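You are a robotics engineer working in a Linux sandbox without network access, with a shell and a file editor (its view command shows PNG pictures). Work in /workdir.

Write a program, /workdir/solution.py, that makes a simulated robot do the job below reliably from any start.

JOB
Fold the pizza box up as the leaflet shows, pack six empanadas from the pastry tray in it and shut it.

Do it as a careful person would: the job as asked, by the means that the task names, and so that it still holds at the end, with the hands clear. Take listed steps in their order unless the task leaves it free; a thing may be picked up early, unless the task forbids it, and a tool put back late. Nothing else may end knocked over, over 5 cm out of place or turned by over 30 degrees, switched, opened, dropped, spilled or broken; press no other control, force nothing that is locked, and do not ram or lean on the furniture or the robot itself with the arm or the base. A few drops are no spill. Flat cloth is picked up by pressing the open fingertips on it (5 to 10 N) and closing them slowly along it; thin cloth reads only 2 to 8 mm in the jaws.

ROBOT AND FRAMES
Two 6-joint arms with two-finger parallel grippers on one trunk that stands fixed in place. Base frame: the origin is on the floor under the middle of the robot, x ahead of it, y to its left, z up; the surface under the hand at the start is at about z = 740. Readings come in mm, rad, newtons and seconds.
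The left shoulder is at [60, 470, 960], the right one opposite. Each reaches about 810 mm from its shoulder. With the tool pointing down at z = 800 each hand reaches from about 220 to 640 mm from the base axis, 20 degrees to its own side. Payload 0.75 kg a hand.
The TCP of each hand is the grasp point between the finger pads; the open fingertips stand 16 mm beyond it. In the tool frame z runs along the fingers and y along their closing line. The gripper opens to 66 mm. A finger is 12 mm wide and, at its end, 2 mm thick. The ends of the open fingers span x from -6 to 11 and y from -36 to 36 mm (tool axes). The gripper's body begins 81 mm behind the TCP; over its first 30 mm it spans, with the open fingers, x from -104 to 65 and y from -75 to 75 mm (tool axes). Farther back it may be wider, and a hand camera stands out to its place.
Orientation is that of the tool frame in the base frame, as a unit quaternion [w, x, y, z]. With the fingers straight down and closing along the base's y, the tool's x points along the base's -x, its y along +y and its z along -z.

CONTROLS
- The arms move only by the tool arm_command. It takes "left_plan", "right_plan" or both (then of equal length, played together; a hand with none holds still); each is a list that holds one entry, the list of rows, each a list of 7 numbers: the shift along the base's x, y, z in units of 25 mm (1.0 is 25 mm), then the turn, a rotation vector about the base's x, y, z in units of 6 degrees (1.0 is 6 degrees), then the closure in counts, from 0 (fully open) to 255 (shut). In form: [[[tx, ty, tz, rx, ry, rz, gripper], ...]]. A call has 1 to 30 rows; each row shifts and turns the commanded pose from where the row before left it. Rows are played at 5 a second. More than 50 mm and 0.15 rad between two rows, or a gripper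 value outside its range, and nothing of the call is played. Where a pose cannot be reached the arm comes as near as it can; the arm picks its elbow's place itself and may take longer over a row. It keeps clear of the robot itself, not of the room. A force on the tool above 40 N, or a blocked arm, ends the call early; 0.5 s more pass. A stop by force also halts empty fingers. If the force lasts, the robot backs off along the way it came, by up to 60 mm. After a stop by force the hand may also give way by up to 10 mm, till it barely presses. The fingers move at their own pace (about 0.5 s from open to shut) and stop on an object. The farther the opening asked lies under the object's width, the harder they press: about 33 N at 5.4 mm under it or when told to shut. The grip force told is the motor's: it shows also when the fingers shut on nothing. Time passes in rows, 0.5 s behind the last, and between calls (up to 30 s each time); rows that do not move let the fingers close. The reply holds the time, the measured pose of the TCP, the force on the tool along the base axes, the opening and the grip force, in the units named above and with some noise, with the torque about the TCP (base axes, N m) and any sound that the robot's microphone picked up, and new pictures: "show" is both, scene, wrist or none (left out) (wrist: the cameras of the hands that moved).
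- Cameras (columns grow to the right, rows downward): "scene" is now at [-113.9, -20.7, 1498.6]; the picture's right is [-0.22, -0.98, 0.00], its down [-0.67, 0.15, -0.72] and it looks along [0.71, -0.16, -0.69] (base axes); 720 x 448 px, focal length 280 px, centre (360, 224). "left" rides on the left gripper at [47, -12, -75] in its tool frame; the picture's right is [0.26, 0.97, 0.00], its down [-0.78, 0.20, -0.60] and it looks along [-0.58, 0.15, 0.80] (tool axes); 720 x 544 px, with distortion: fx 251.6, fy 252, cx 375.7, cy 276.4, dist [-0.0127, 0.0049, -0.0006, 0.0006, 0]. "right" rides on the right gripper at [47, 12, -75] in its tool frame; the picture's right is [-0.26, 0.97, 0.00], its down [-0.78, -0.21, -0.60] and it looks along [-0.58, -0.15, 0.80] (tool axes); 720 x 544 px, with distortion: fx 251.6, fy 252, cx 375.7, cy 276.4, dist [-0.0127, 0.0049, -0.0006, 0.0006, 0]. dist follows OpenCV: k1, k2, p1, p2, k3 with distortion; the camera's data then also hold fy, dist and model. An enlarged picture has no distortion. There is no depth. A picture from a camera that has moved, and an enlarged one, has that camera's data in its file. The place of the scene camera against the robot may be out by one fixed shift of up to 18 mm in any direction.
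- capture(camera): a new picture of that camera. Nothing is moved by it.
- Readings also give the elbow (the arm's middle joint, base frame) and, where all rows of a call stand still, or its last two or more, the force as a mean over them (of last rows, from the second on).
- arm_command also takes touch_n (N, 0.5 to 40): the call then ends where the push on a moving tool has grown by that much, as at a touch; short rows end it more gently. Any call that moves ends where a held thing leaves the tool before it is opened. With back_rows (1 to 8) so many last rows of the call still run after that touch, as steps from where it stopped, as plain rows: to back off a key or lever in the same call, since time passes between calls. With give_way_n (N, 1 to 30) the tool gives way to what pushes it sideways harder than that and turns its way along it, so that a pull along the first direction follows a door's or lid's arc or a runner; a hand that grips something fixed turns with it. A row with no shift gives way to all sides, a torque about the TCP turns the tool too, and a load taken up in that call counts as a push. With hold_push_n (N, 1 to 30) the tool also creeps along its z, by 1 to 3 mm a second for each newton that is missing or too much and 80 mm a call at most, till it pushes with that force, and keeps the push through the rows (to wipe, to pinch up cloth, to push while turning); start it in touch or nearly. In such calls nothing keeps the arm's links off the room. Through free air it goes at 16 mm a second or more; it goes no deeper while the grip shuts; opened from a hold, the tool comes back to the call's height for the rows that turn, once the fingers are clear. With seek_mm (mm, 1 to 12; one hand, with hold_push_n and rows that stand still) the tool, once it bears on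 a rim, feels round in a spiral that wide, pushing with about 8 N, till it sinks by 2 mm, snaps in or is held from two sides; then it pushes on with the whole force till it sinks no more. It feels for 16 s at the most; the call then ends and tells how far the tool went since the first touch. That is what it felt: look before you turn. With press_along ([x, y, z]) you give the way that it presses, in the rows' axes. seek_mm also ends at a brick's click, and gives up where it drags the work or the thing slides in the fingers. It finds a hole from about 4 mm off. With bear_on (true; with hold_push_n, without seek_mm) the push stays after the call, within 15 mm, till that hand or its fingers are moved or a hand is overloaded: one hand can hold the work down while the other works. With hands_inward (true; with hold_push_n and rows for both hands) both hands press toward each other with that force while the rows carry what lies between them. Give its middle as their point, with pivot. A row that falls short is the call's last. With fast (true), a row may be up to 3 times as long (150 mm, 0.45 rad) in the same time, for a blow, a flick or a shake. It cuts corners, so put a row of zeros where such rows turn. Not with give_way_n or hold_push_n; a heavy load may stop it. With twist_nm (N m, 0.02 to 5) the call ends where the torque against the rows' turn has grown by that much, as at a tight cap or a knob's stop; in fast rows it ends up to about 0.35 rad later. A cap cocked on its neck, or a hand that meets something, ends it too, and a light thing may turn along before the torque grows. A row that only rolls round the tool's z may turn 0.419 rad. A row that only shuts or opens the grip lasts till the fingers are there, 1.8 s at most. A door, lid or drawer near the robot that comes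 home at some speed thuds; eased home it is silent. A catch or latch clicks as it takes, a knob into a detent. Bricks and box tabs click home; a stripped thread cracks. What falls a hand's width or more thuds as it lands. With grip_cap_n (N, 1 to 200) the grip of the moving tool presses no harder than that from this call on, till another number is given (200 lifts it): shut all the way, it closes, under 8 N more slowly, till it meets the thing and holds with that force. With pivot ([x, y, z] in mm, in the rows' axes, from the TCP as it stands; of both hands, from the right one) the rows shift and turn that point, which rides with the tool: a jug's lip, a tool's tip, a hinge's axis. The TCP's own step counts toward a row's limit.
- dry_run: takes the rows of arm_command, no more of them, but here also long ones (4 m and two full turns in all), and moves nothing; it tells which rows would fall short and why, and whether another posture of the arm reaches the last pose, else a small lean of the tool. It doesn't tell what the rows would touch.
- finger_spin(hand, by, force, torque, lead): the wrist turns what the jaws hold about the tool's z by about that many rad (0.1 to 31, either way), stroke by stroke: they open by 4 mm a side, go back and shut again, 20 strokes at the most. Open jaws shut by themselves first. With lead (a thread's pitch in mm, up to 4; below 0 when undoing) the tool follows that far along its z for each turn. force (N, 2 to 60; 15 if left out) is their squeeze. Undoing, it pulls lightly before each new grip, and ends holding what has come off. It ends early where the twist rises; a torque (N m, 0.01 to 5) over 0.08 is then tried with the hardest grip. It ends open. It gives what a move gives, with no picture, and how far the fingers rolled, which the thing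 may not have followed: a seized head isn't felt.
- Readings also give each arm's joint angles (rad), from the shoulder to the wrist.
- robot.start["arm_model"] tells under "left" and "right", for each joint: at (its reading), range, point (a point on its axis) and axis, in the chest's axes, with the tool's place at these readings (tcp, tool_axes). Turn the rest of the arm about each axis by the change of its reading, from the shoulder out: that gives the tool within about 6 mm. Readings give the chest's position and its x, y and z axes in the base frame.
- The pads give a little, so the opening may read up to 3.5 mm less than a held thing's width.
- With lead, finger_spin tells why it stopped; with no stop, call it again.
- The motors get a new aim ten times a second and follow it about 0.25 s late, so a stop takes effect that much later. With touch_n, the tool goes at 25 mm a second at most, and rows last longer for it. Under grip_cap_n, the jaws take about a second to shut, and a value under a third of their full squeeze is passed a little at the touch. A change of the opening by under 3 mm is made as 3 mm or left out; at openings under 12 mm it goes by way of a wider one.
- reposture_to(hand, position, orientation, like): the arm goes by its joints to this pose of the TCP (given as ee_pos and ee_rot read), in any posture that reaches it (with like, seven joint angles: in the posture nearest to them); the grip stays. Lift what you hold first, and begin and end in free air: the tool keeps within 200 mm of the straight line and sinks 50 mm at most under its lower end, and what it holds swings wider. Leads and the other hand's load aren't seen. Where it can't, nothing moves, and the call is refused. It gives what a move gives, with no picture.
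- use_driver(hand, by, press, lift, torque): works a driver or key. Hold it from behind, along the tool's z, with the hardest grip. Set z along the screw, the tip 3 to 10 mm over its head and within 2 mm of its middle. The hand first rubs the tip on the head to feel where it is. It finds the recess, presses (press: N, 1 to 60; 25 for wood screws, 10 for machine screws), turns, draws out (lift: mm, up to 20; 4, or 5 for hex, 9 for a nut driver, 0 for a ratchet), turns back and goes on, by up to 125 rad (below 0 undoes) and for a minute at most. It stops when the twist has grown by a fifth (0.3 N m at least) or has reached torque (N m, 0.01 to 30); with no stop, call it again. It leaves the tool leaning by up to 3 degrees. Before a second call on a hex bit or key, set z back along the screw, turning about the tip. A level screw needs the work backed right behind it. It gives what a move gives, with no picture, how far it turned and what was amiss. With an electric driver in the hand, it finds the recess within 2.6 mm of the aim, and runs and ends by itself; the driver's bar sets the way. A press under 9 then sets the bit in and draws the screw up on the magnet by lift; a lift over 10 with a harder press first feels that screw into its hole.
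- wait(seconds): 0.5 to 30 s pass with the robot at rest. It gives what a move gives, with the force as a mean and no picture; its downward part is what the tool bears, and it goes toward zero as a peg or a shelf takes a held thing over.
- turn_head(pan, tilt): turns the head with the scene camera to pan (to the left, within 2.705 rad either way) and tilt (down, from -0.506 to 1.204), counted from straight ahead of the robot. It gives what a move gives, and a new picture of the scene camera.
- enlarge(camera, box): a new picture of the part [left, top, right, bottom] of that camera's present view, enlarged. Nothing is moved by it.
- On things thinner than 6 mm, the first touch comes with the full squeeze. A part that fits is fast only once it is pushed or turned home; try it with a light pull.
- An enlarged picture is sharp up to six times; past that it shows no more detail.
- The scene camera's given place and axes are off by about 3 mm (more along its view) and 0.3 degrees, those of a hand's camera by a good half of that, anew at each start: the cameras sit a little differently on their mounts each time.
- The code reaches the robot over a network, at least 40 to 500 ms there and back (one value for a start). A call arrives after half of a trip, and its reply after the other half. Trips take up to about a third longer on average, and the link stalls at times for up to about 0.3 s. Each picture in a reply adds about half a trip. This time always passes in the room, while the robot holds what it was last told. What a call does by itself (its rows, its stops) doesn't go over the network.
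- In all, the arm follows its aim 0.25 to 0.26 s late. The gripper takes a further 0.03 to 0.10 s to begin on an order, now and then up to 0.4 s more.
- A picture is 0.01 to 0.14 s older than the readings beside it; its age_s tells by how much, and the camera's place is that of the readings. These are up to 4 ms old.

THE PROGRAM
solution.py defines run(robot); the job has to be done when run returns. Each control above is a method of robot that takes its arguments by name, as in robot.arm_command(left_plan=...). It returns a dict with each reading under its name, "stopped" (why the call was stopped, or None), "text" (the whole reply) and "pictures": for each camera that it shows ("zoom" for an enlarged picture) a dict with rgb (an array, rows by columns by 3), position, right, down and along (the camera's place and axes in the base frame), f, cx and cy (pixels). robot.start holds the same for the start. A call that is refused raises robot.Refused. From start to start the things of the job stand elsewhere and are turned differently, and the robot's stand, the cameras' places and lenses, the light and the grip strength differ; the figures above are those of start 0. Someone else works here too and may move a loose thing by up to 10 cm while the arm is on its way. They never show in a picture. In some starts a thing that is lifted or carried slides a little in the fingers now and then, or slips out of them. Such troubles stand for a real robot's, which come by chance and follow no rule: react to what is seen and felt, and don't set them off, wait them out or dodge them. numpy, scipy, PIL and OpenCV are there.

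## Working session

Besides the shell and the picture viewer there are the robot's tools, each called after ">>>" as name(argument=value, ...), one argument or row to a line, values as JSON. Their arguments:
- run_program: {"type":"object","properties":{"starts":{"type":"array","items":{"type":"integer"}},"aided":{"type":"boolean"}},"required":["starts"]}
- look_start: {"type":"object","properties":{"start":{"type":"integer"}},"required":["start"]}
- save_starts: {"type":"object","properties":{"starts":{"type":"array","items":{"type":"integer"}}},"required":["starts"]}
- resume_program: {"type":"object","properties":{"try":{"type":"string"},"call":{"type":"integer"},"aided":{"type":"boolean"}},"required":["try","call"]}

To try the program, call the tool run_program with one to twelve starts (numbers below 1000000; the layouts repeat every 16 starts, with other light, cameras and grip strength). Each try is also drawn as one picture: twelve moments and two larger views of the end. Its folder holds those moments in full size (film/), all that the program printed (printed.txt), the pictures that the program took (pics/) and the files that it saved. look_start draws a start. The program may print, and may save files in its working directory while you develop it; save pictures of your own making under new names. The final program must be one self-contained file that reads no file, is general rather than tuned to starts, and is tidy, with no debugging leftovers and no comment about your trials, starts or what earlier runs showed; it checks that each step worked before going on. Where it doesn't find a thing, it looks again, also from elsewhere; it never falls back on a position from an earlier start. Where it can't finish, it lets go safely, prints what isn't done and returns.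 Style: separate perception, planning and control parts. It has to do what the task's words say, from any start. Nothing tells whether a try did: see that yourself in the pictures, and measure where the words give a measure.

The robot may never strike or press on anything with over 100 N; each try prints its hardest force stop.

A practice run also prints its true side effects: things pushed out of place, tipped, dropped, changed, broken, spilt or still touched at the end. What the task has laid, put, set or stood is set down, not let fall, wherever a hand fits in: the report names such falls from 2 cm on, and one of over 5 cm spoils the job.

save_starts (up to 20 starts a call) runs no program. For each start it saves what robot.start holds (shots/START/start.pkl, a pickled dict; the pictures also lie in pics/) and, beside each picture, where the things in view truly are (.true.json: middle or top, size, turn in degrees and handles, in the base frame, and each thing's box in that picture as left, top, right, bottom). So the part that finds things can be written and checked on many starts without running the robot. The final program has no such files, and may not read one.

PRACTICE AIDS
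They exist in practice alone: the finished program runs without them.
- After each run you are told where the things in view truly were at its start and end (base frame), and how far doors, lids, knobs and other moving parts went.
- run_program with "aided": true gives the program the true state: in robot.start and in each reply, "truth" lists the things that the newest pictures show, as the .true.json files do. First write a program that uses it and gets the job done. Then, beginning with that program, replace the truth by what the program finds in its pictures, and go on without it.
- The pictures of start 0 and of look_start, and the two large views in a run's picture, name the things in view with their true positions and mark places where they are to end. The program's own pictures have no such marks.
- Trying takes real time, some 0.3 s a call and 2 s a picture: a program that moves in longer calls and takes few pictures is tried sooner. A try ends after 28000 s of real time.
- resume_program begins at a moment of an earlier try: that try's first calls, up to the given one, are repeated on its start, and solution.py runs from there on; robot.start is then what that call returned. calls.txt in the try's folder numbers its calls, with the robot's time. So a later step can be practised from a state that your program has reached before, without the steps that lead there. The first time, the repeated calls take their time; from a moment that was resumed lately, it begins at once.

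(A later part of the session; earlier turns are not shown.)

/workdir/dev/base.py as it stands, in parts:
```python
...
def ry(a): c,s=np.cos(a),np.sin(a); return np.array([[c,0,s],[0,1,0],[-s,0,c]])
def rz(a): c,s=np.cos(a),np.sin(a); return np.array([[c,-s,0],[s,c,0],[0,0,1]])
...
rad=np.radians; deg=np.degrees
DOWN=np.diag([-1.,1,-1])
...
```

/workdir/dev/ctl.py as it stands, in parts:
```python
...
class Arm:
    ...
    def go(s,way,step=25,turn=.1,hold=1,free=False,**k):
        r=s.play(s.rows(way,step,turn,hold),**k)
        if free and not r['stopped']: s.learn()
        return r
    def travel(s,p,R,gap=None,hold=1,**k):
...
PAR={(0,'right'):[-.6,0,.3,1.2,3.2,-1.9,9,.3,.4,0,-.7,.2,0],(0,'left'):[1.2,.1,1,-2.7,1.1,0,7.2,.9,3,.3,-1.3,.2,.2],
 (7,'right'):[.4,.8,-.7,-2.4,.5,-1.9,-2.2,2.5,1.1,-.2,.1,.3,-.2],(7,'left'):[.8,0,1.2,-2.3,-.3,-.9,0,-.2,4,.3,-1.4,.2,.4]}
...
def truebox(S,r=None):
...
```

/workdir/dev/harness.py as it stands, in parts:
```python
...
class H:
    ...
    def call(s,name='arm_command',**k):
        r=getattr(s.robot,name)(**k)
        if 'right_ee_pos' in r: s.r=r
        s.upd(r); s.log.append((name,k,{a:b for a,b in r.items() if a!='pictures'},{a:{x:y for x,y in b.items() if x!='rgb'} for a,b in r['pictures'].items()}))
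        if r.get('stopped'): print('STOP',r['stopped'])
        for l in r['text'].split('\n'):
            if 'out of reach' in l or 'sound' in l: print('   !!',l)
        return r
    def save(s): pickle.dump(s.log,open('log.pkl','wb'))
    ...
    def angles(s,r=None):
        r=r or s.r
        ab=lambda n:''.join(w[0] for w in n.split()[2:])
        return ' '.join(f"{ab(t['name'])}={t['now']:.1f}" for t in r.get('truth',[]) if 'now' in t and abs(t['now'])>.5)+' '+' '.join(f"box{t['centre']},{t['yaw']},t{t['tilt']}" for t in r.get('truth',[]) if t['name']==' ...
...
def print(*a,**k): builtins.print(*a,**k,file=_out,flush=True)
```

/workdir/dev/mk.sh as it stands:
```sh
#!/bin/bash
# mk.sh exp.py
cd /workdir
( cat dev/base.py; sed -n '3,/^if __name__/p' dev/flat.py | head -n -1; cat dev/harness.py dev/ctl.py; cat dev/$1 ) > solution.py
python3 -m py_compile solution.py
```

View /workdir/v/s.png

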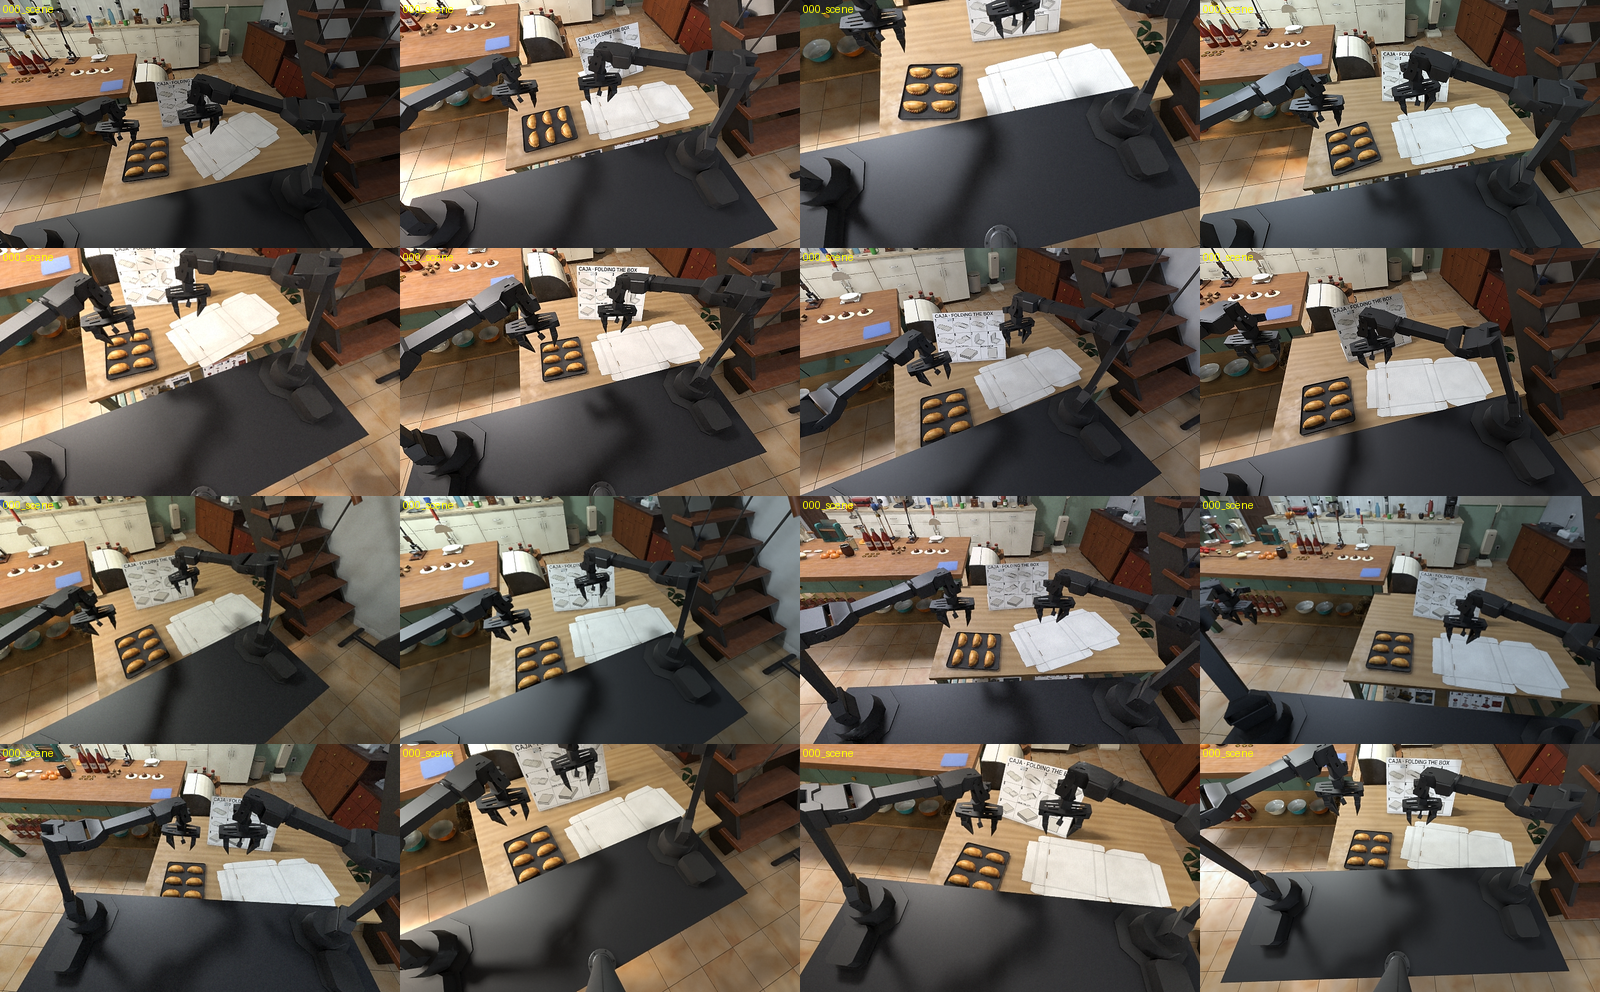

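```bash
cd /workdir; cat > dev/sk.py <<'E'
TABLE=740.
def locate(S,A,park=True):
    org,yaw=truebox(S); return org,rz(rad(yaw))
def now(S,name): 
    a=[t['now'] for t in S.r['truth'] if t['name']=='pizza box '+name]
    return a[0] if a else np.nan
class Site:
    """hinge at the origin, the flap lies toward -x"""
    def __init__(s,S,A,name,P,ang,L,sA):
        s.S,s.A,s.name,s.P,s.ang,s.L,s.sA=S,A,name,P,ang,L,sA; s.z=3.; s.find()
    def find(s):
        org,B=locate(s.S,s.A); s.org=org+B@[*s.P,0]; s.B=B@rz(rad(s.ang))
    def tool(s,x,z,roll,gap,N=0,ask=None):
        R=s.B@ry(rad(roll))@rz(rad(-90*s.sA))@DOWN
        d=R@[0,s.sA*gap/2,16]; F=np.array([0,0,-N*1.])
        return s.org+s.B@[x,0,s.z+z]-d,R,gap if ask is None else ask,np.r_[F,np.cross(d,F)/1000]
    def tips(s): return [s.B.T@(t-s.org) for t in s.A.tips()][::-s.sA]
    def rep(s,n):
        t=s.tips(); r=s.S.r
        print(' ',n,'A',t[0].round(1),'Bz',t[1][2].round(1),'roll',deg(np.arctan2(t[1][2]-t[0][2],t[0][0]-t[1][0])).round(1),'g',r['right_finger_gap'],r['right_finger_force'],'F',(s.B.T@r['right_force']).round(),'T',(s.B.T@r['right_ft_torque'])[1].round(2),s.S.angles().split('box')[0])
    def land(s,a,roll,gap,N,first=False):
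        A=s.A
        if first: A.travel(*s.tool(a,70,roll,gap)[:3]); A.go([s.tool(a,12,roll,gap)],free=True)
        A.go([s.tool(a,5,roll,gap)],free=True)
        A.go([s.tool(a,0,roll,gap),s.tool(a,0,roll,gap,10)],step=3,hold=1); s.z=s.tips()[0][2]
        if N>10: A.go([s.tool(a,0,roll,gap,N)],hold=1)
        s.rep('land')
    def span(s,a,phi,roll):
        p,f=rad(roll),rad(phi); return a*np.cos(p)-1.5*np.sin(p)+s.L*np.cos(f-p)+1.5*np.sin(f-p)
    def rolled(s,a,phi0,roll0,roll):
        c=s.L*np.sin(rad(phi0-roll0))+a*(np.sin(rad(roll))-np.sin(rad(roll0)))
        return roll+deg(np.arcsin(min(c/s.L,1)))
    def stroke(s,a,phi0,r1,N,cap,r0=-2.3,first=False):
        A=s.A; g=s.span(a,phi0,r0); s.land(a,r0,min(66,g+3),N,first)
        A.go([s.tool(a,0,r0,g,N,g-4)],hold=4,grip_cap_n=cap); s.rep('shut')
        way=[]
        for r in np.linspace(r0,r1,int((r1-r0)/2.5)+1)[1:]:
            g=s.span(a,s.rolled(a,phi0,r0,r),r); way.append(s.tool(a,0,r,g,N,g-6))
        A.go(way,hold=0); s.rep('roll'); held=s.S.r['right_finger_force']>2.5
        return s.rolled(a,phi0,r0,r1),held
    def release(s,a,roll,up=6):
        g=s.S.r['right_finger_gap']; A=s.A; back=max(roll-15,0)
        A.go([s.tool(a,0,back,g,6,g),s.tool(a,up,back,g,0,min(66,g+4))],turn=.07,hold=0,grip_cap_n=200)
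        A.go([s.tool(a+3,up,0,66)],turn=.07); s.rep('open')
    def fold(s,over,a=11):
        A=s.A; print('---',s.name)
        for k in range(4):
            phi,held=s.stroke(a,0,17,27,18,first=k==0); s.release(a,17); s.find()
            if now(s.S,s.name)>1.5: break
        phi,held=s.stroke(a,now(s.S,s.name),42,18,11,r0=-1); s.release(a,42); s.find()
        a=5; phi,held=s.stroke(a,now(s.S,s.name),30,18,12,r0=-1)
        way=[]; r1=over-90
        for t in np.linspace(0,1,14)[1:]:
            r=30+(r1-30)*t; g=s.span(a,phi+(over-3-phi)*t,r); way.append(s.tool(a,0,r,g,18-8*t,g-1))
        A.go(way,grip_cap_n=20); s.rep('over')
        A.go([s.tool(a-1,2,r1,3,0,0)],hold=3); s.rep('pinch')
        A.go([s.tool(a-1,3,0,3,0,0),s.tool(14,3,0,28)],hold=0,grip_cap_n=200); A.go([s.tool(14,75,0,28)]); s.rep('done')
def ear(S,A,name,sx,sy,over,flip):
    org,B=locate(S,A); Hh=org+B@[126.5*sx,108.2*sy,0]; print('---',name)
    def tool(th,z,gap):
        Q=B@rz(rad(th*sx*sy)); return Hh+Q@[0,30*sy,z+16],Q@rz(rad(90*flip))@DOWN,gap
    A.travel(*tool(0,75,26)); A.go([tool(0,60,26)],free=True); A.go([tool(0,20,26)],free=True)
    A.go([tool(0,20,0)],hold=3,grip_cap_n=15); print(S.angles())
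    A.go([tool(t,20,0) for t in np.linspace(0,over,16)[1:]],turn=.14); print(S.angles())
    A.go([tool(over-20,20,0),tool(over-20,20,22)],turn=.14,hold=1,grip_cap_n=200); A.go([tool(over-20,75,22)]); print(S.angles())
E
cat > dev/e12.py <<'E'
def run(robot):
    S=H(robot); h='right'; A=Arm(S,h,PAR[1,h])
    A.travel(np.array([380,-400,950.]),DOWN)
    Site(S,A,'right side',(-126.5,0),0,49.5,-1).fold(110)
    Site(S,A,'left side',(126.5,-40),180,49.5,1).fold(110)
    S.call('capture',camera='scene')
    ear(S,A,'right front ear',-1,1,105,1)
    ear(S,A,'right back ear',-1,-1,105,-1)
    ear(S,A,'left back ear',1,-1,105,1)
    S.save()
E
sed -i 's#cat dev/harness.py dev/ctl.py;#cat dev/harness.py dev/ctl.py dev/sk.py;#' dev/mk.sh; bash dev/mk.sh e12.py
```

```text
(no output)
```

>>> run_program(
  starts=[1],
  aided=true,
)

```text
start 1: the program ran to its end; ended at 163 s after 90 calls; force stops 1, the hardest at 49 N; side effects: none; picture: runs/021_start1/film.png
truly, at the start (base frame, mm): pizza box middle [456.0, -303.0, 741.0], turned -180.0 degrees; empanada middle [372.0, 192.0, 758.0], turned 6.0 degrees; pizza box inside top [456.0, -304.0, 743.0], turned -180.0 degrees; empanada middle [377.0, 109.0, 758.0], turned 2.0 degrees; empanada middle [498.0, 33.0, 758.0], turned 1.0 degrees; empanada middle [488.0, 199.0, 758.0], turned 0.0 degrees; empanada middle [493.0, 116.0, 758.0], turned 7.0 degrees; empanada middle [382.0, 26.0, 758.0], turned 8.0 degrees; pastry tray middle [435.0, 113.0, 746.0], turned 4.0 degrees; pizza box right front ear middle [304.0, -165.0, 741.0], turned to 0.0 degrees (shut 90.0, open 0.0); pizza box wall top middle [455.0, -139.0, 741.0], turned to -0.0 degrees (shut 90.0, open 0.0); pizza box inner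 wall middle [455.0, -111.0, 741.0], turned to 0.0 degrees (shut 90.0, open 0.0); pizza box front wall middle [455.0, -166.0, 741.0], turned to -0.0 degrees (shut 90.0, open 0.0); pizza box right side middle [304.0, -303.0, 741.0], turned to 0.0 degrees (shut 90.0, open 0.0); pizza box left front ear middle [606.0, -165.0, 741.0], turned to 0.0 degrees (shut 90.0, open 0.0); pizza box right back ear middle [305.0, -439.0, 741.0], turned to 0.0 degrees (shut 90.0, open 0.0)
truly, at the end (base frame, mm): pizza box middle [456.0, -300.0, 742.0], turned -180.0 degrees; empanada middle [372.0, 192.0, 758.0], turned 6.0 degrees; pizza box inside top [456.0, -302.0, 743.0], turned -180.0 degrees; empanada middle [377.0, 109.0, 758.0], turned 2.0 degrees; empanada middle [498.0, 33.0, 758.0], turned 1.0 degrees; empanada middle [488.0, 199.0, 758.0], turned 0.0 degrees; empanada middle [493.0, 116.0, 758.0], turned 7.0 degrees; empanada middle [382.0, 26.0, 758.0], turned 8.0 degrees; pizza box left back ear middle [605.0, -435.0, 751.0], turned to 0.1 degrees (shut 90.0, open 0.0); pizza box back wall middle [456.0, -436.0, 741.0], turned to -0.0 degrees (shut 90.0, open 0.0); pizza box left side middle [605.0, -299.0, 751.0], turned to 23.8 degrees (shut 90.0, open 0.0); pizza box left lid wing middle [599.0, -570.0, 742.0], turned to 0.0 degrees (shut 90.0, open 0.0); pizza box lid middle [457.0, -567.0, 741.0], turned to 0.0 degrees (shut 90.0, open 0.0); pizza box leaflet middle [803.0, -347.0, 873.0], turned -77.0 degrees; pastry tray middle [435.0, 113.0, 746.0], turned 4.0 degrees; pizza box right back ear middle [306.0, -437.0, 747.0], turned to 0.1 degrees (shut 90.0, open 0.0)
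truly, parts that move: pizza box right front ear turns from 90 (shut) to 0 (open) degrees: 0 at the start, 0 to 0.1 on the way, 0.1 at the end; pizza box wall top turns from 90 (shut) to 0 (open) degrees: -0 at the start, -0 to -0 on the way, -0 at the end; pizza box inner wall turns from 90 (shut) to 0 (open) degrees: 0 at the start, 0 to 0 on the way, -0 at the end; pizza box front wall turns from 90 (shut) to 0 (open) degrees: -0 at the start, -0 to 0.2 on the way, 0 at the end; pizza box right side turns from 90 (shut) to 0 (open) degrees: 0 at the start, 0 to 42.1 on the way, 13.2 at the end; pizza box left front ear turns from 90 (shut) to 0 (open) degrees: 0 at the start, 0 to 0 on the way, 0 at the end; pizza box right back ear turns from 90 (shut) to 0 (open) degrees: 0 at the start, 0 to 0.2 on the way, 0.1 at the end; pizza box back wall turns from 90 (shut) to 0 (open) degrees: -0 at the start, -0 to 0.1 on the way, -0 at the end
```

```bash
cd /workdir; d=$(ls -d runs/* | tail -1); cat $d/out.txt; tail -3 $d/printed.txt
```

```text
--- right side
  land A [11.2 -1.9  1.2] Bz -1.2 roll -2.1 g 66.0 0.1 F [-2. -1. 37.] T -1.14  
  shut A [10.4 -1.9  0.9] Bz -1.0 roll -1.8 g 62.5 13.9 F [-7. -3. 36.] T -1.21  
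  roll A [10.7 -0.9  1.8] Bz 19.7 roll 17.1 g 60.8 19.1 F [-9. -2. 32.] T -1.03 rs=24.9 
STOP stopped in row 2 (right hand): the force on the tool passed its limit at 49 N (the readings are from after the stop); the commanded pose is now the measured one
  open A [17.1  0.8  9.5] Bz 8.8 roll -0.6 g 65.0 0.1 F [ 4.  2. -3.] T 0.12 rs=6.7 
  land A [ 8.2 -1.5  1.7] Bz 1.2 roll -0.4 g 64.0 0.0 F [ 6.  2. 10.] T 0.12  
  shut A [ 2.6 -1.2  1.1] Bz 1.2 roll 0.1 g 58.2 4.6 F [-8.  2. 16.] T -0.15  
  roll A [3.5 0.2 3. ] Bz 34.2 roll 42.2 g 46.5 0.0 F [-7. -2. 13.] T -0.13 rs=7.1 
  open A [13.5  0.3  8.8] Bz 8.8 roll -0.0 g 65.5 0.1 F [ 4.  1. -4.] T 0.12 rs=7.1 
  land A [ 3.1 -1.1  0.9] Bz -0.2 roll -1.1 g 57.8 0.3 F [ 1. -1. 20.] T -0.53 rs=7.1 
  shut A [ 2.1 -0.8  1. ] Bz 0.4 roll -0.6 g 54.2 9.4 F [-5.  0. 16.] T -0.51 rs=7.7 
  roll A [2.2 0.3 2.3] Bz 27.9 roll 30.0 g 51.2 7.4 F [-7. -2. 20.] T -0.61 rs=42.1 
  over A [2.8 1.2 3.7] Bz 5.8 roll 19.8 g 6.2 0.1 F [-2.  0.  9.] T 0.22 rs=8.1 
  pinch A [6.  1.9 7. ] Bz 7.0 roll 0.0 g 0.0 9.2 F [-2. -1. -2.] T -0.11 rs=13.0 
  done A [15.5  0.7 76.7] Bz 76.6 roll -0.2 g 28.0 0.1 F [-0.  0. -3.] T -0.1 rs=13.0 
--- left side
  land A [10.9  1.3  2.7] Bz 0.3 roll -2.1 g 64.5 0.5 F [ 2.  1. 33.] T -0.99  
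  shut A [10.3  1.1  2.7] Bz 0.2 roll -2.3 g 61.0 9.4 F [-6.  0. 24.] T -0.96  
  roll A [7.  1.4 2.9] Bz 18.1 roll 17.2 g 51.5 0.1 F [-9. -1. 22.] T -0.53  
  open A [10.1 -3.5 13.4] Bz 14.1 roll 0.6 g 65.5 0.2 F [9. 2. 1.] T 0.09  
  land A [10.9  0.1  2.9] Bz 0.8 roll -1.9 g 64.5 0.0 F [-13.  -3.  32.] T -1.06  
  shut A [11.   0.2  2.7] Bz 0.4 roll -2.2 g 60.5 8.8 F [-11.  -4.  24.] T -0.82  
  roll A [11.7  0.1  3. ] Bz 20.2 roll 16.9 g 59.0 10.1 F [-12.  -4.  23.] T -0.85 ls=24.4 
  open A [12.3  2.9  9.3] Bz 8.9 roll -0.4 g 63.5 0.0 F [9. 2. 2.] T 0.11 ls=6.1 
  land A [11.2  0.7  2.9] Bz 2.2 roll -0.6 g 62.8 0.0 F [-10.  -1.  20.] T -0.72 ls=6.1 
  shut A [11.3  0.6  2.8] Bz 2.3 roll -0.4 g 60.2 8.6 F [-11.  -2.  17.] T -0.55 ls=6.6 
STOP stopped in row 17 (right hand): the held thing left the tool; the commanded pose is now the measured one
  roll A [11.9  1.2  3. ] Bz 35.1 roll 41.7 g 48.2 0.1 F [-0. -2.  4.] T -0.06 ls=21.7 
  open A [ 8.1 -1.1 18.2] Bz 19.8 roll 1.4 g 64.5 0.1 F [10.  2.  1.] T 0.17 ls=21.7 
  land A [10.1  2.3  2.4] Bz 1.0 roll -1.5 g 54.5 0.1 F [ 2.  1. 18.] T -0.34 ls=21.3 
  shut A [10.1  2.3  2.3] Bz 1.1 roll -1.3 g 54.0 10.7 F [-9. -1. 17.] T -0.55 ls=21.5 
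  roll A [7.6 2.6 2.9] Bz 25.1 roll 29.6 g 45.0 4.4 F [-5. -0. 19.] T -0.51 ls=56.2 
  over A [8.5 1.8 2.6] Bz 6.9 roll 20.0 g 12.5 0.1 F [-1.  2. 10.] T 0.19 ls=24.4 
  pinch A [3.4 1.  4.6] Bz 4.6 roll 0.0 g 0.0 1.3 F [-1. -0. -3.] T -0.12 ls=24.4 
  done A [15.5 -0.5 78.6] Bz 78.5 roll -0.2 g 28.0 0.2 F [ 1.  0. -3.] T 0.1 ls=23.8 
--- right front ear
rs=13.2 box[456.0, -300.0, 742.0],-180.0,t0
rs=13.2 box[456.0, -300.0, 742.0],-180.0,t0
rs=13.2 box[456.0, -300.0, 742.0],-180.0,t0
--- right back ear
rs=13.2 box[456.0, -300.0, 742.0],-180.0,t0
rs=13.2 box[456.0, -300.0, 742.0],-180.0,t0
rs=13.2 box[456.0, -300.0, 742.0],-180.0,t0
--- left back ear
ls=23.8 box[456.0, -300.0, 742.0],-180.0,t0
ls=23.8 box[456.0, -300.0, 742.0],-180.0,t0
ls=23.8 box[456.0, -300.0, 742.0],-180.0,t0
```

```bash
cd /workdir; python3 - <<'E'
s=open('dev/sk.py').read()
a=s.index("    def land("); b=s.index("    def span(")
s=s[:a]+"""    def land(s,a,roll,gap,N,first=False):
        A=s.A
        if first: A.travel(*s.tool(a,70,roll,gap)[:3]); A.go([s.tool(a,12,roll,gap)],free=True)
        A.go([s.tool(a,5,roll,gap)],free=True)
        A.go([s.tool(a,0,roll,gap),s.tool(a,0,roll,gap,12)],step=3,hold=1); s.z=s.tips()[0][2]
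        A.go([s.tool(a,0,roll,gap,N*s.gain)],hold=2); s.rep('land')
        s.gain*=np.clip(N/max(s.S.r['right_force'][2]-3,5),.6,1.3)
"""+s[b:]
s=s.replace("s.z=3.; s.find()","s.z=3.; s.gain=.85; s.find()")
a=s.index("    def stroke("); b=s.index("def ear(")
s=s[:a]+"""    def stroke(s,a,phi0,r1,N,cap,r0=-2.3,first=False):
        A=s.A; g=s.span(a,phi0,r0); s.land(a,r0,min(66,g+3),N,first); N*=s.gain
        A.go([s.tool(a,0,r0,g,N,g-(5 if r0<-2 else 10))],hold=4,grip_cap_n=cap); s.rep('shut')
        way=[]
        for r in np.r_[r0+1,np.linspace(r0,r1,int((r1-r0)/2.5)+1)[1:]]:
            g=s.span(a,s.rolled(a,phi0,r0,r),r); way.append(s.tool(a,0,r,g,N,g-11))
        A.go(way,hold=0); s.rep('roll'); held=s.S.r['right_finger_force']>2.5
        return s.rolled(a,phi0,r0,r1),held
    def release(s,a,roll,up=6):
        g=s.S.r['right_finger_gap']; A=s.A
        if not s.S.r['stopped']: A.go([s.tool(a,0,roll,g,8,g),s.tool(a,0,roll,(g+66)/2,5),s.tool(a,2,roll,66,0)],hold=0,grip_cap_n=200)
        A.go([s.tool(a,up,roll,66),s.tool(a,up,0,66)],turn=.1); s.rep('open')
    def fold(s,over,a=11):
        A=s.A; print('---',s.name)
        for k in range(4):
            phi,held=s.stroke(a,0,20,25,18,first=k==0); s.release(a,20); p=now(s.S,s.name); s.find(); print(s.org)
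            if p>1.5: break
        phi,held=s.stroke(a,p,42,22,15,r0=-1); s.release(a,42); p=now(s.S,s.name); s.find(); print(s.org)
        a=5; phi,held=s.stroke(a,p,30,20,13,r0=-1)
        way=[]; r1=over-90
        for t in np.linspace(0,1,14)[1:]:
            r=30+(r1-30)*t; g=s.span(a,phi+(over-3-phi)*t,r); way.append(s.tool(a,0,r,g,(20-10*t)*s.gain,max(0,g-5)))
        A.go(way,grip_cap_n=20); s.rep('over')
        A.go([s.tool(a-1,2,r1,3,0,0)],hold=3); s.rep('pinch')
        A.go([s.tool(a-1,3,0,3,0,0),s.tool(14,3,0,28)],hold=0,grip_cap_n=200); A.go([s.tool(14,75,0,28)]); s.rep('done')
"""+s[b:]
s=s.replace("""    a=[t['now'] for t in S.r['truth'] if t['name']=='pizza box '+name]
    return a[0] if a else np.nan""","""    a=[t['now'] for t in S.r['truth'] if t['name']=='pizza box '+name]
    if not a: a=[t['now'] for t in S.call('capture',camera='right')['truth'] if t['name']=='pizza box '+name]
    return a[0] if a else np.nan""")
open('dev/sk.py','w').write(s)
E
bash dev/mk.sh e12.py
```

```text
(no output)
```

>>> run_program(
  starts=[1],
  aided=true,
)

```text
start 1: the program crashed; ended at 86 s after 46 calls; force stops 0; side effects: emp box is still touched; picture: runs/022_start1/film.png
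truly, at the start (base frame, mm): pizza box middle [456.0, -303.0, 741.0], turned -180.0 degrees; empanada middle [372.0, 192.0, 758.0], turned 6.0 degrees; pizza box inside top [456.0, -304.0, 743.0], turned -180.0 degrees; empanada middle [377.0, 109.0, 758.0], turned 2.0 degrees; empanada middle [498.0, 33.0, 758.0], turned 1.0 degrees; empanada middle [488.0, 199.0, 758.0], turned 0.0 degrees; empanada middle [493.0, 116.0, 758.0], turned 7.0 degrees; empanada middle [382.0, 26.0, 758.0], turned 8.0 degrees; pastry tray middle [435.0, 113.0, 746.0], turned 4.0 degrees; pizza box right front ear middle [304.0, -165.0, 741.0], turned to 0.0 degrees (shut 90.0, open 0.0); pizza box wall top middle [455.0, -139.0, 741.0], turned to -0.0 degrees (shut 90.0, open 0.0); pizza box inner wall middle [455.0, -111.0, 741.0], turned to 0.0 degrees (shut 90.0, open 0.0); pizza box front wall middle [455.0, -166.0, 741.0], turned to -0.0 degrees (shut 90.0, open 0.0); pizza box right side middle [304.0, -303.0, 741.0], turned to 0.0 degrees (shut 90.0, open 0.0); pizza box left front ear middle [606.0, -165.0, 741.0], turned to 0.0 degrees (shut 90.0, open 0.0); pizza box right back ear middle [305.0, -439.0, 741.0], turned to 0.0 degrees (shut 90.0, open 0.0)
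truly, at the end (base frame, mm): pizza box middle [456.0, -311.0, 741.0], turned 173.0 degrees; empanada middle [372.0, 192.0, 758.0], turned 6.0 degrees; pizza box inside top [455.0, -313.0, 743.0], turned 173.0 degrees; empanada middle [377.0, 109.0, 758.0], turned 2.0 degrees; empanada middle [498.0, 33.0, 758.0], turned 1.0 degrees; empanada middle [488.0, 199.0, 758.0], turned 0.0 degrees; empanada middle [493.0, 116.0, 758.0], turned 7.0 degrees; empanada middle [382.0, 26.0, 758.0], turned 8.0 degrees; pizza box left side middle [605.0, -329.0, 749.0], turned to 17.4 degrees (shut 90.0, open 0.0); pizza box left back ear middle [589.0, -464.0, 749.0], turned to 0.1 degrees (shut 90.0, open 0.0); pizza box back wall middle [440.0, -447.0, 742.0], turned to 0.0 degrees (shut 90.0, open 0.0); pizza box left front ear middle [620.0, -192.0, 749.0], turned to 0.1 degrees (shut 90.0, open 0.0); pizza box leaflet middle [804.0, -347.0, 873.0], turned -78.0 degrees; pizza box front wall middle [471.0, -176.0, 742.0], turned to 0.2 degrees (shut 90.0, open 0.0); pizza box left lid wing middle [565.0, -597.0, 742.0], turned to 0.0 degrees (shut 90.0, open 0.0); pizza box wall top middle [475.0, -148.0, 742.0], turned to -0.0 degrees (shut 90.0, open 0.0)
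truly, parts that move: pizza box right front ear turns from 90 (shut) to 0 (open) degrees: 0 at the start, 0 to 0 on the way, 0 at the end; pizza box wall top turns from 90 (shut) to 0 (open) degrees: -0 at the start, -0 to -0 on the way, -0 at the end; pizza box inner wall turns from 90 (shut) to 0 (open) degrees: 0 at the start, 0 to 0 on the way, -0 at the end; pizza box front wall turns from 90 (shut) to 0 (open) degrees: -0 at the start, -0 to 0.2 on the way, 0.2 at the end; pizza box right side turns from 90 (shut) to 0 (open) degrees: 0 at the start, 0 to 38 on the way, 13.2 at the end; pizza box left front ear turns from 90 (shut) to 0 (open) degrees: 0 at the start, 0 to 0.1 on the way, 0.1 at the end; pizza box right back ear turns from 90 (shut) to 0 (open) degrees: 0 at the start, 0 to 0 on the way, 0 at the end; pizza box back wall turns from 90 (shut) to 0 (open) degrees: -0 at the start, -0 to -0 on the way, 0 at the end
Traceback (most recent call last):
  File "solution.py", line 324, in run
    Site(S,A,'left side',(126.5,-40),180,49.5,1).fold(110)
    ~~~~~~~~~~~~~~~~~~~~~~~~~~~~~~~~~~~~~~~~~~~~~~~~~^^^^^
  File "solution.py", line 304, in fold
    phi,held=s.stroke(a,p,42,22,15,r0=-1); s.release(a,42); p=now(s.S,s.name); s.find(); print(s.org)
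                                           ~~~~~~~~~^^^^^^
  File "solution.py", line 298, in release
    A.go([s.tool(a,up,roll,66),s.tool(a,up,0,66)],turn=.1); s.rep('open')
    ~~~~^^^^^^^^^^^^^^^^^^^^^^^^^^^^^^^^^^^^^^^^^^^^^^^^^^
  File "solution.py", line 206, in go
    r=s.play(s.rows(way,step,turn,hold),**k)
  File "solution.py", line 198, in play
    r=s.S.call(**{s.h+'_plan':[rows[i:i+30]]},**kk)
  File "solution.py", line 110, in call
    r=getattr(s.robot,name)(**k)
Refused: row 2 steps farther than a row can; nothing moved
```

```bash
cd /workdir; d=$(ls -d runs/* | tail -1); cat $d/out.txt; tail -3 $d/printed.txt
```

```text
--- right side
  land A [11.4 -1.8  1. ] Bz -1.5 roll -2.2 g 66.0 0.1 F [ 1. -1. 32.] T 0.01  
  shut A [ 9.7 -1.5  0.9] Bz -1.1 roll -1.9 g 62.5 16.3 F [-10.  -5.  22.] T -0.71  
  roll A [ 7.2 -0.5  1.9] Bz 17.7 roll 19.7 g 46.8 0.1 F [-4. -3. 19.] T -0.43 rs=5.7 
  open A [12.8 -1.   5.1] Bz 5.0 roll -0.1 g 65.5 0.1 F [ 3.  2. -3.] T 0.08 rs=5.7 
[ 337.9  -301.25  740.  ]
  land A [11.1 -1.4  1. ] Bz -0.3 roll -1.2 g 64.0 2.3 F [ 7.  1. 17.] T -0.57 rs=5.5 
  shut A [ 8.9 -1.4  1.1] Bz 0.2 roll -0.8 g 60.5 13.7 F [ 1. -1. 20.] T -0.71 rs=6.0 
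  roll A [ 1.1 -0.2  3. ] Bz 31.9 roll 42.6 g 42.8 0.0 F [-9. -3. 19.] T -0.13 rs=7.1 
  open A [9.1 1.  5.9] Bz 6.0 roll 0.1 g 66.0 0.0 F [ 2.  2. -4.] T 0.1 rs=7.6 
[ 352.1  -300.27  740.  ]
  land A [ 3.7 -0.7  1. ] Bz 0.2 roll -0.8 g 57.8 1.3 F [ 5.  5. 18.] T -0.56 rs=7.6 
  shut A [ 1.4 -1.   1.1] Bz 0.4 roll -0.7 g 53.8 13.8 F [ 5.  3. 22.] T -0.88 rs=7.8 
  roll A [-3.4 -0.1  2.6] Bz 26.1 roll 30.5 g 46.2 8.1 F [-7.  0. 19.] T -0.59 rs=38.0 
  over A [-7.1  0.   1.7] Bz 2.2 roll 21.2 g 1.5 0.1 F [-2.  2. 11.] T 0.28 rs=13.2 
  pinch A [2.2 0.9 5.8] Bz 6.1 roll 20.4 g 0.8 0.0 F [-1.  1. -3.] T -0.14 rs=13.2 
  done A [12.  -0.2 77. ] Bz 77.0 roll 0.0 g 27.8 0.0 F [-0. -0. -4.] T -0.08 rs=13.2 
--- left side
  land A [11.6 -0.7  2.6] Bz 0.4 roll -2.1 g 63.2 0.1 F [ 0.  0. 22.] T -0.57  
  shut A [10.9 -0.5  2.7] Bz 0.8 roll -1.8 g 61.0 13.7 F [-4. -1. 31.] T -0.72  
  roll A [10.8 -0.4  2.9] Bz 18.1 roll 19.1 g 46.5 0.0 F [-5. -1. 22.] T -0.49 ls=3.3 
  open A [11.1 -3.2 11.6] Bz 12.3 roll 0.6 g 66.0 0.1 F [9. 2. 2.] T 0.12 ls=3.3 
[ 590.   -363.81  740.  ]
  land A [14.  -2.4  2.7] Bz 1.5 roll -1.0 g 65.8 0.2 F [ 1. -1. 24.] T -0.68 ls=3.3 
  shut A [13.3 -2.5  2.7] Bz 1.5 roll -1.1 g 63.2 13.7 F [-7. -3. 24.] T -0.67 ls=3.2 
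STOP stopped in row 18 (right hand): the held thing left the tool; the commanded pose is now the measured one
  roll A [11.8  1.9  3.5] Bz 32.5 roll 41.1 g 44.2 0.1 F [ 1. -0.  0.] T -0.03 ls=17.4 
Refused: row 2 steps farther than a row can; nothing moved
```

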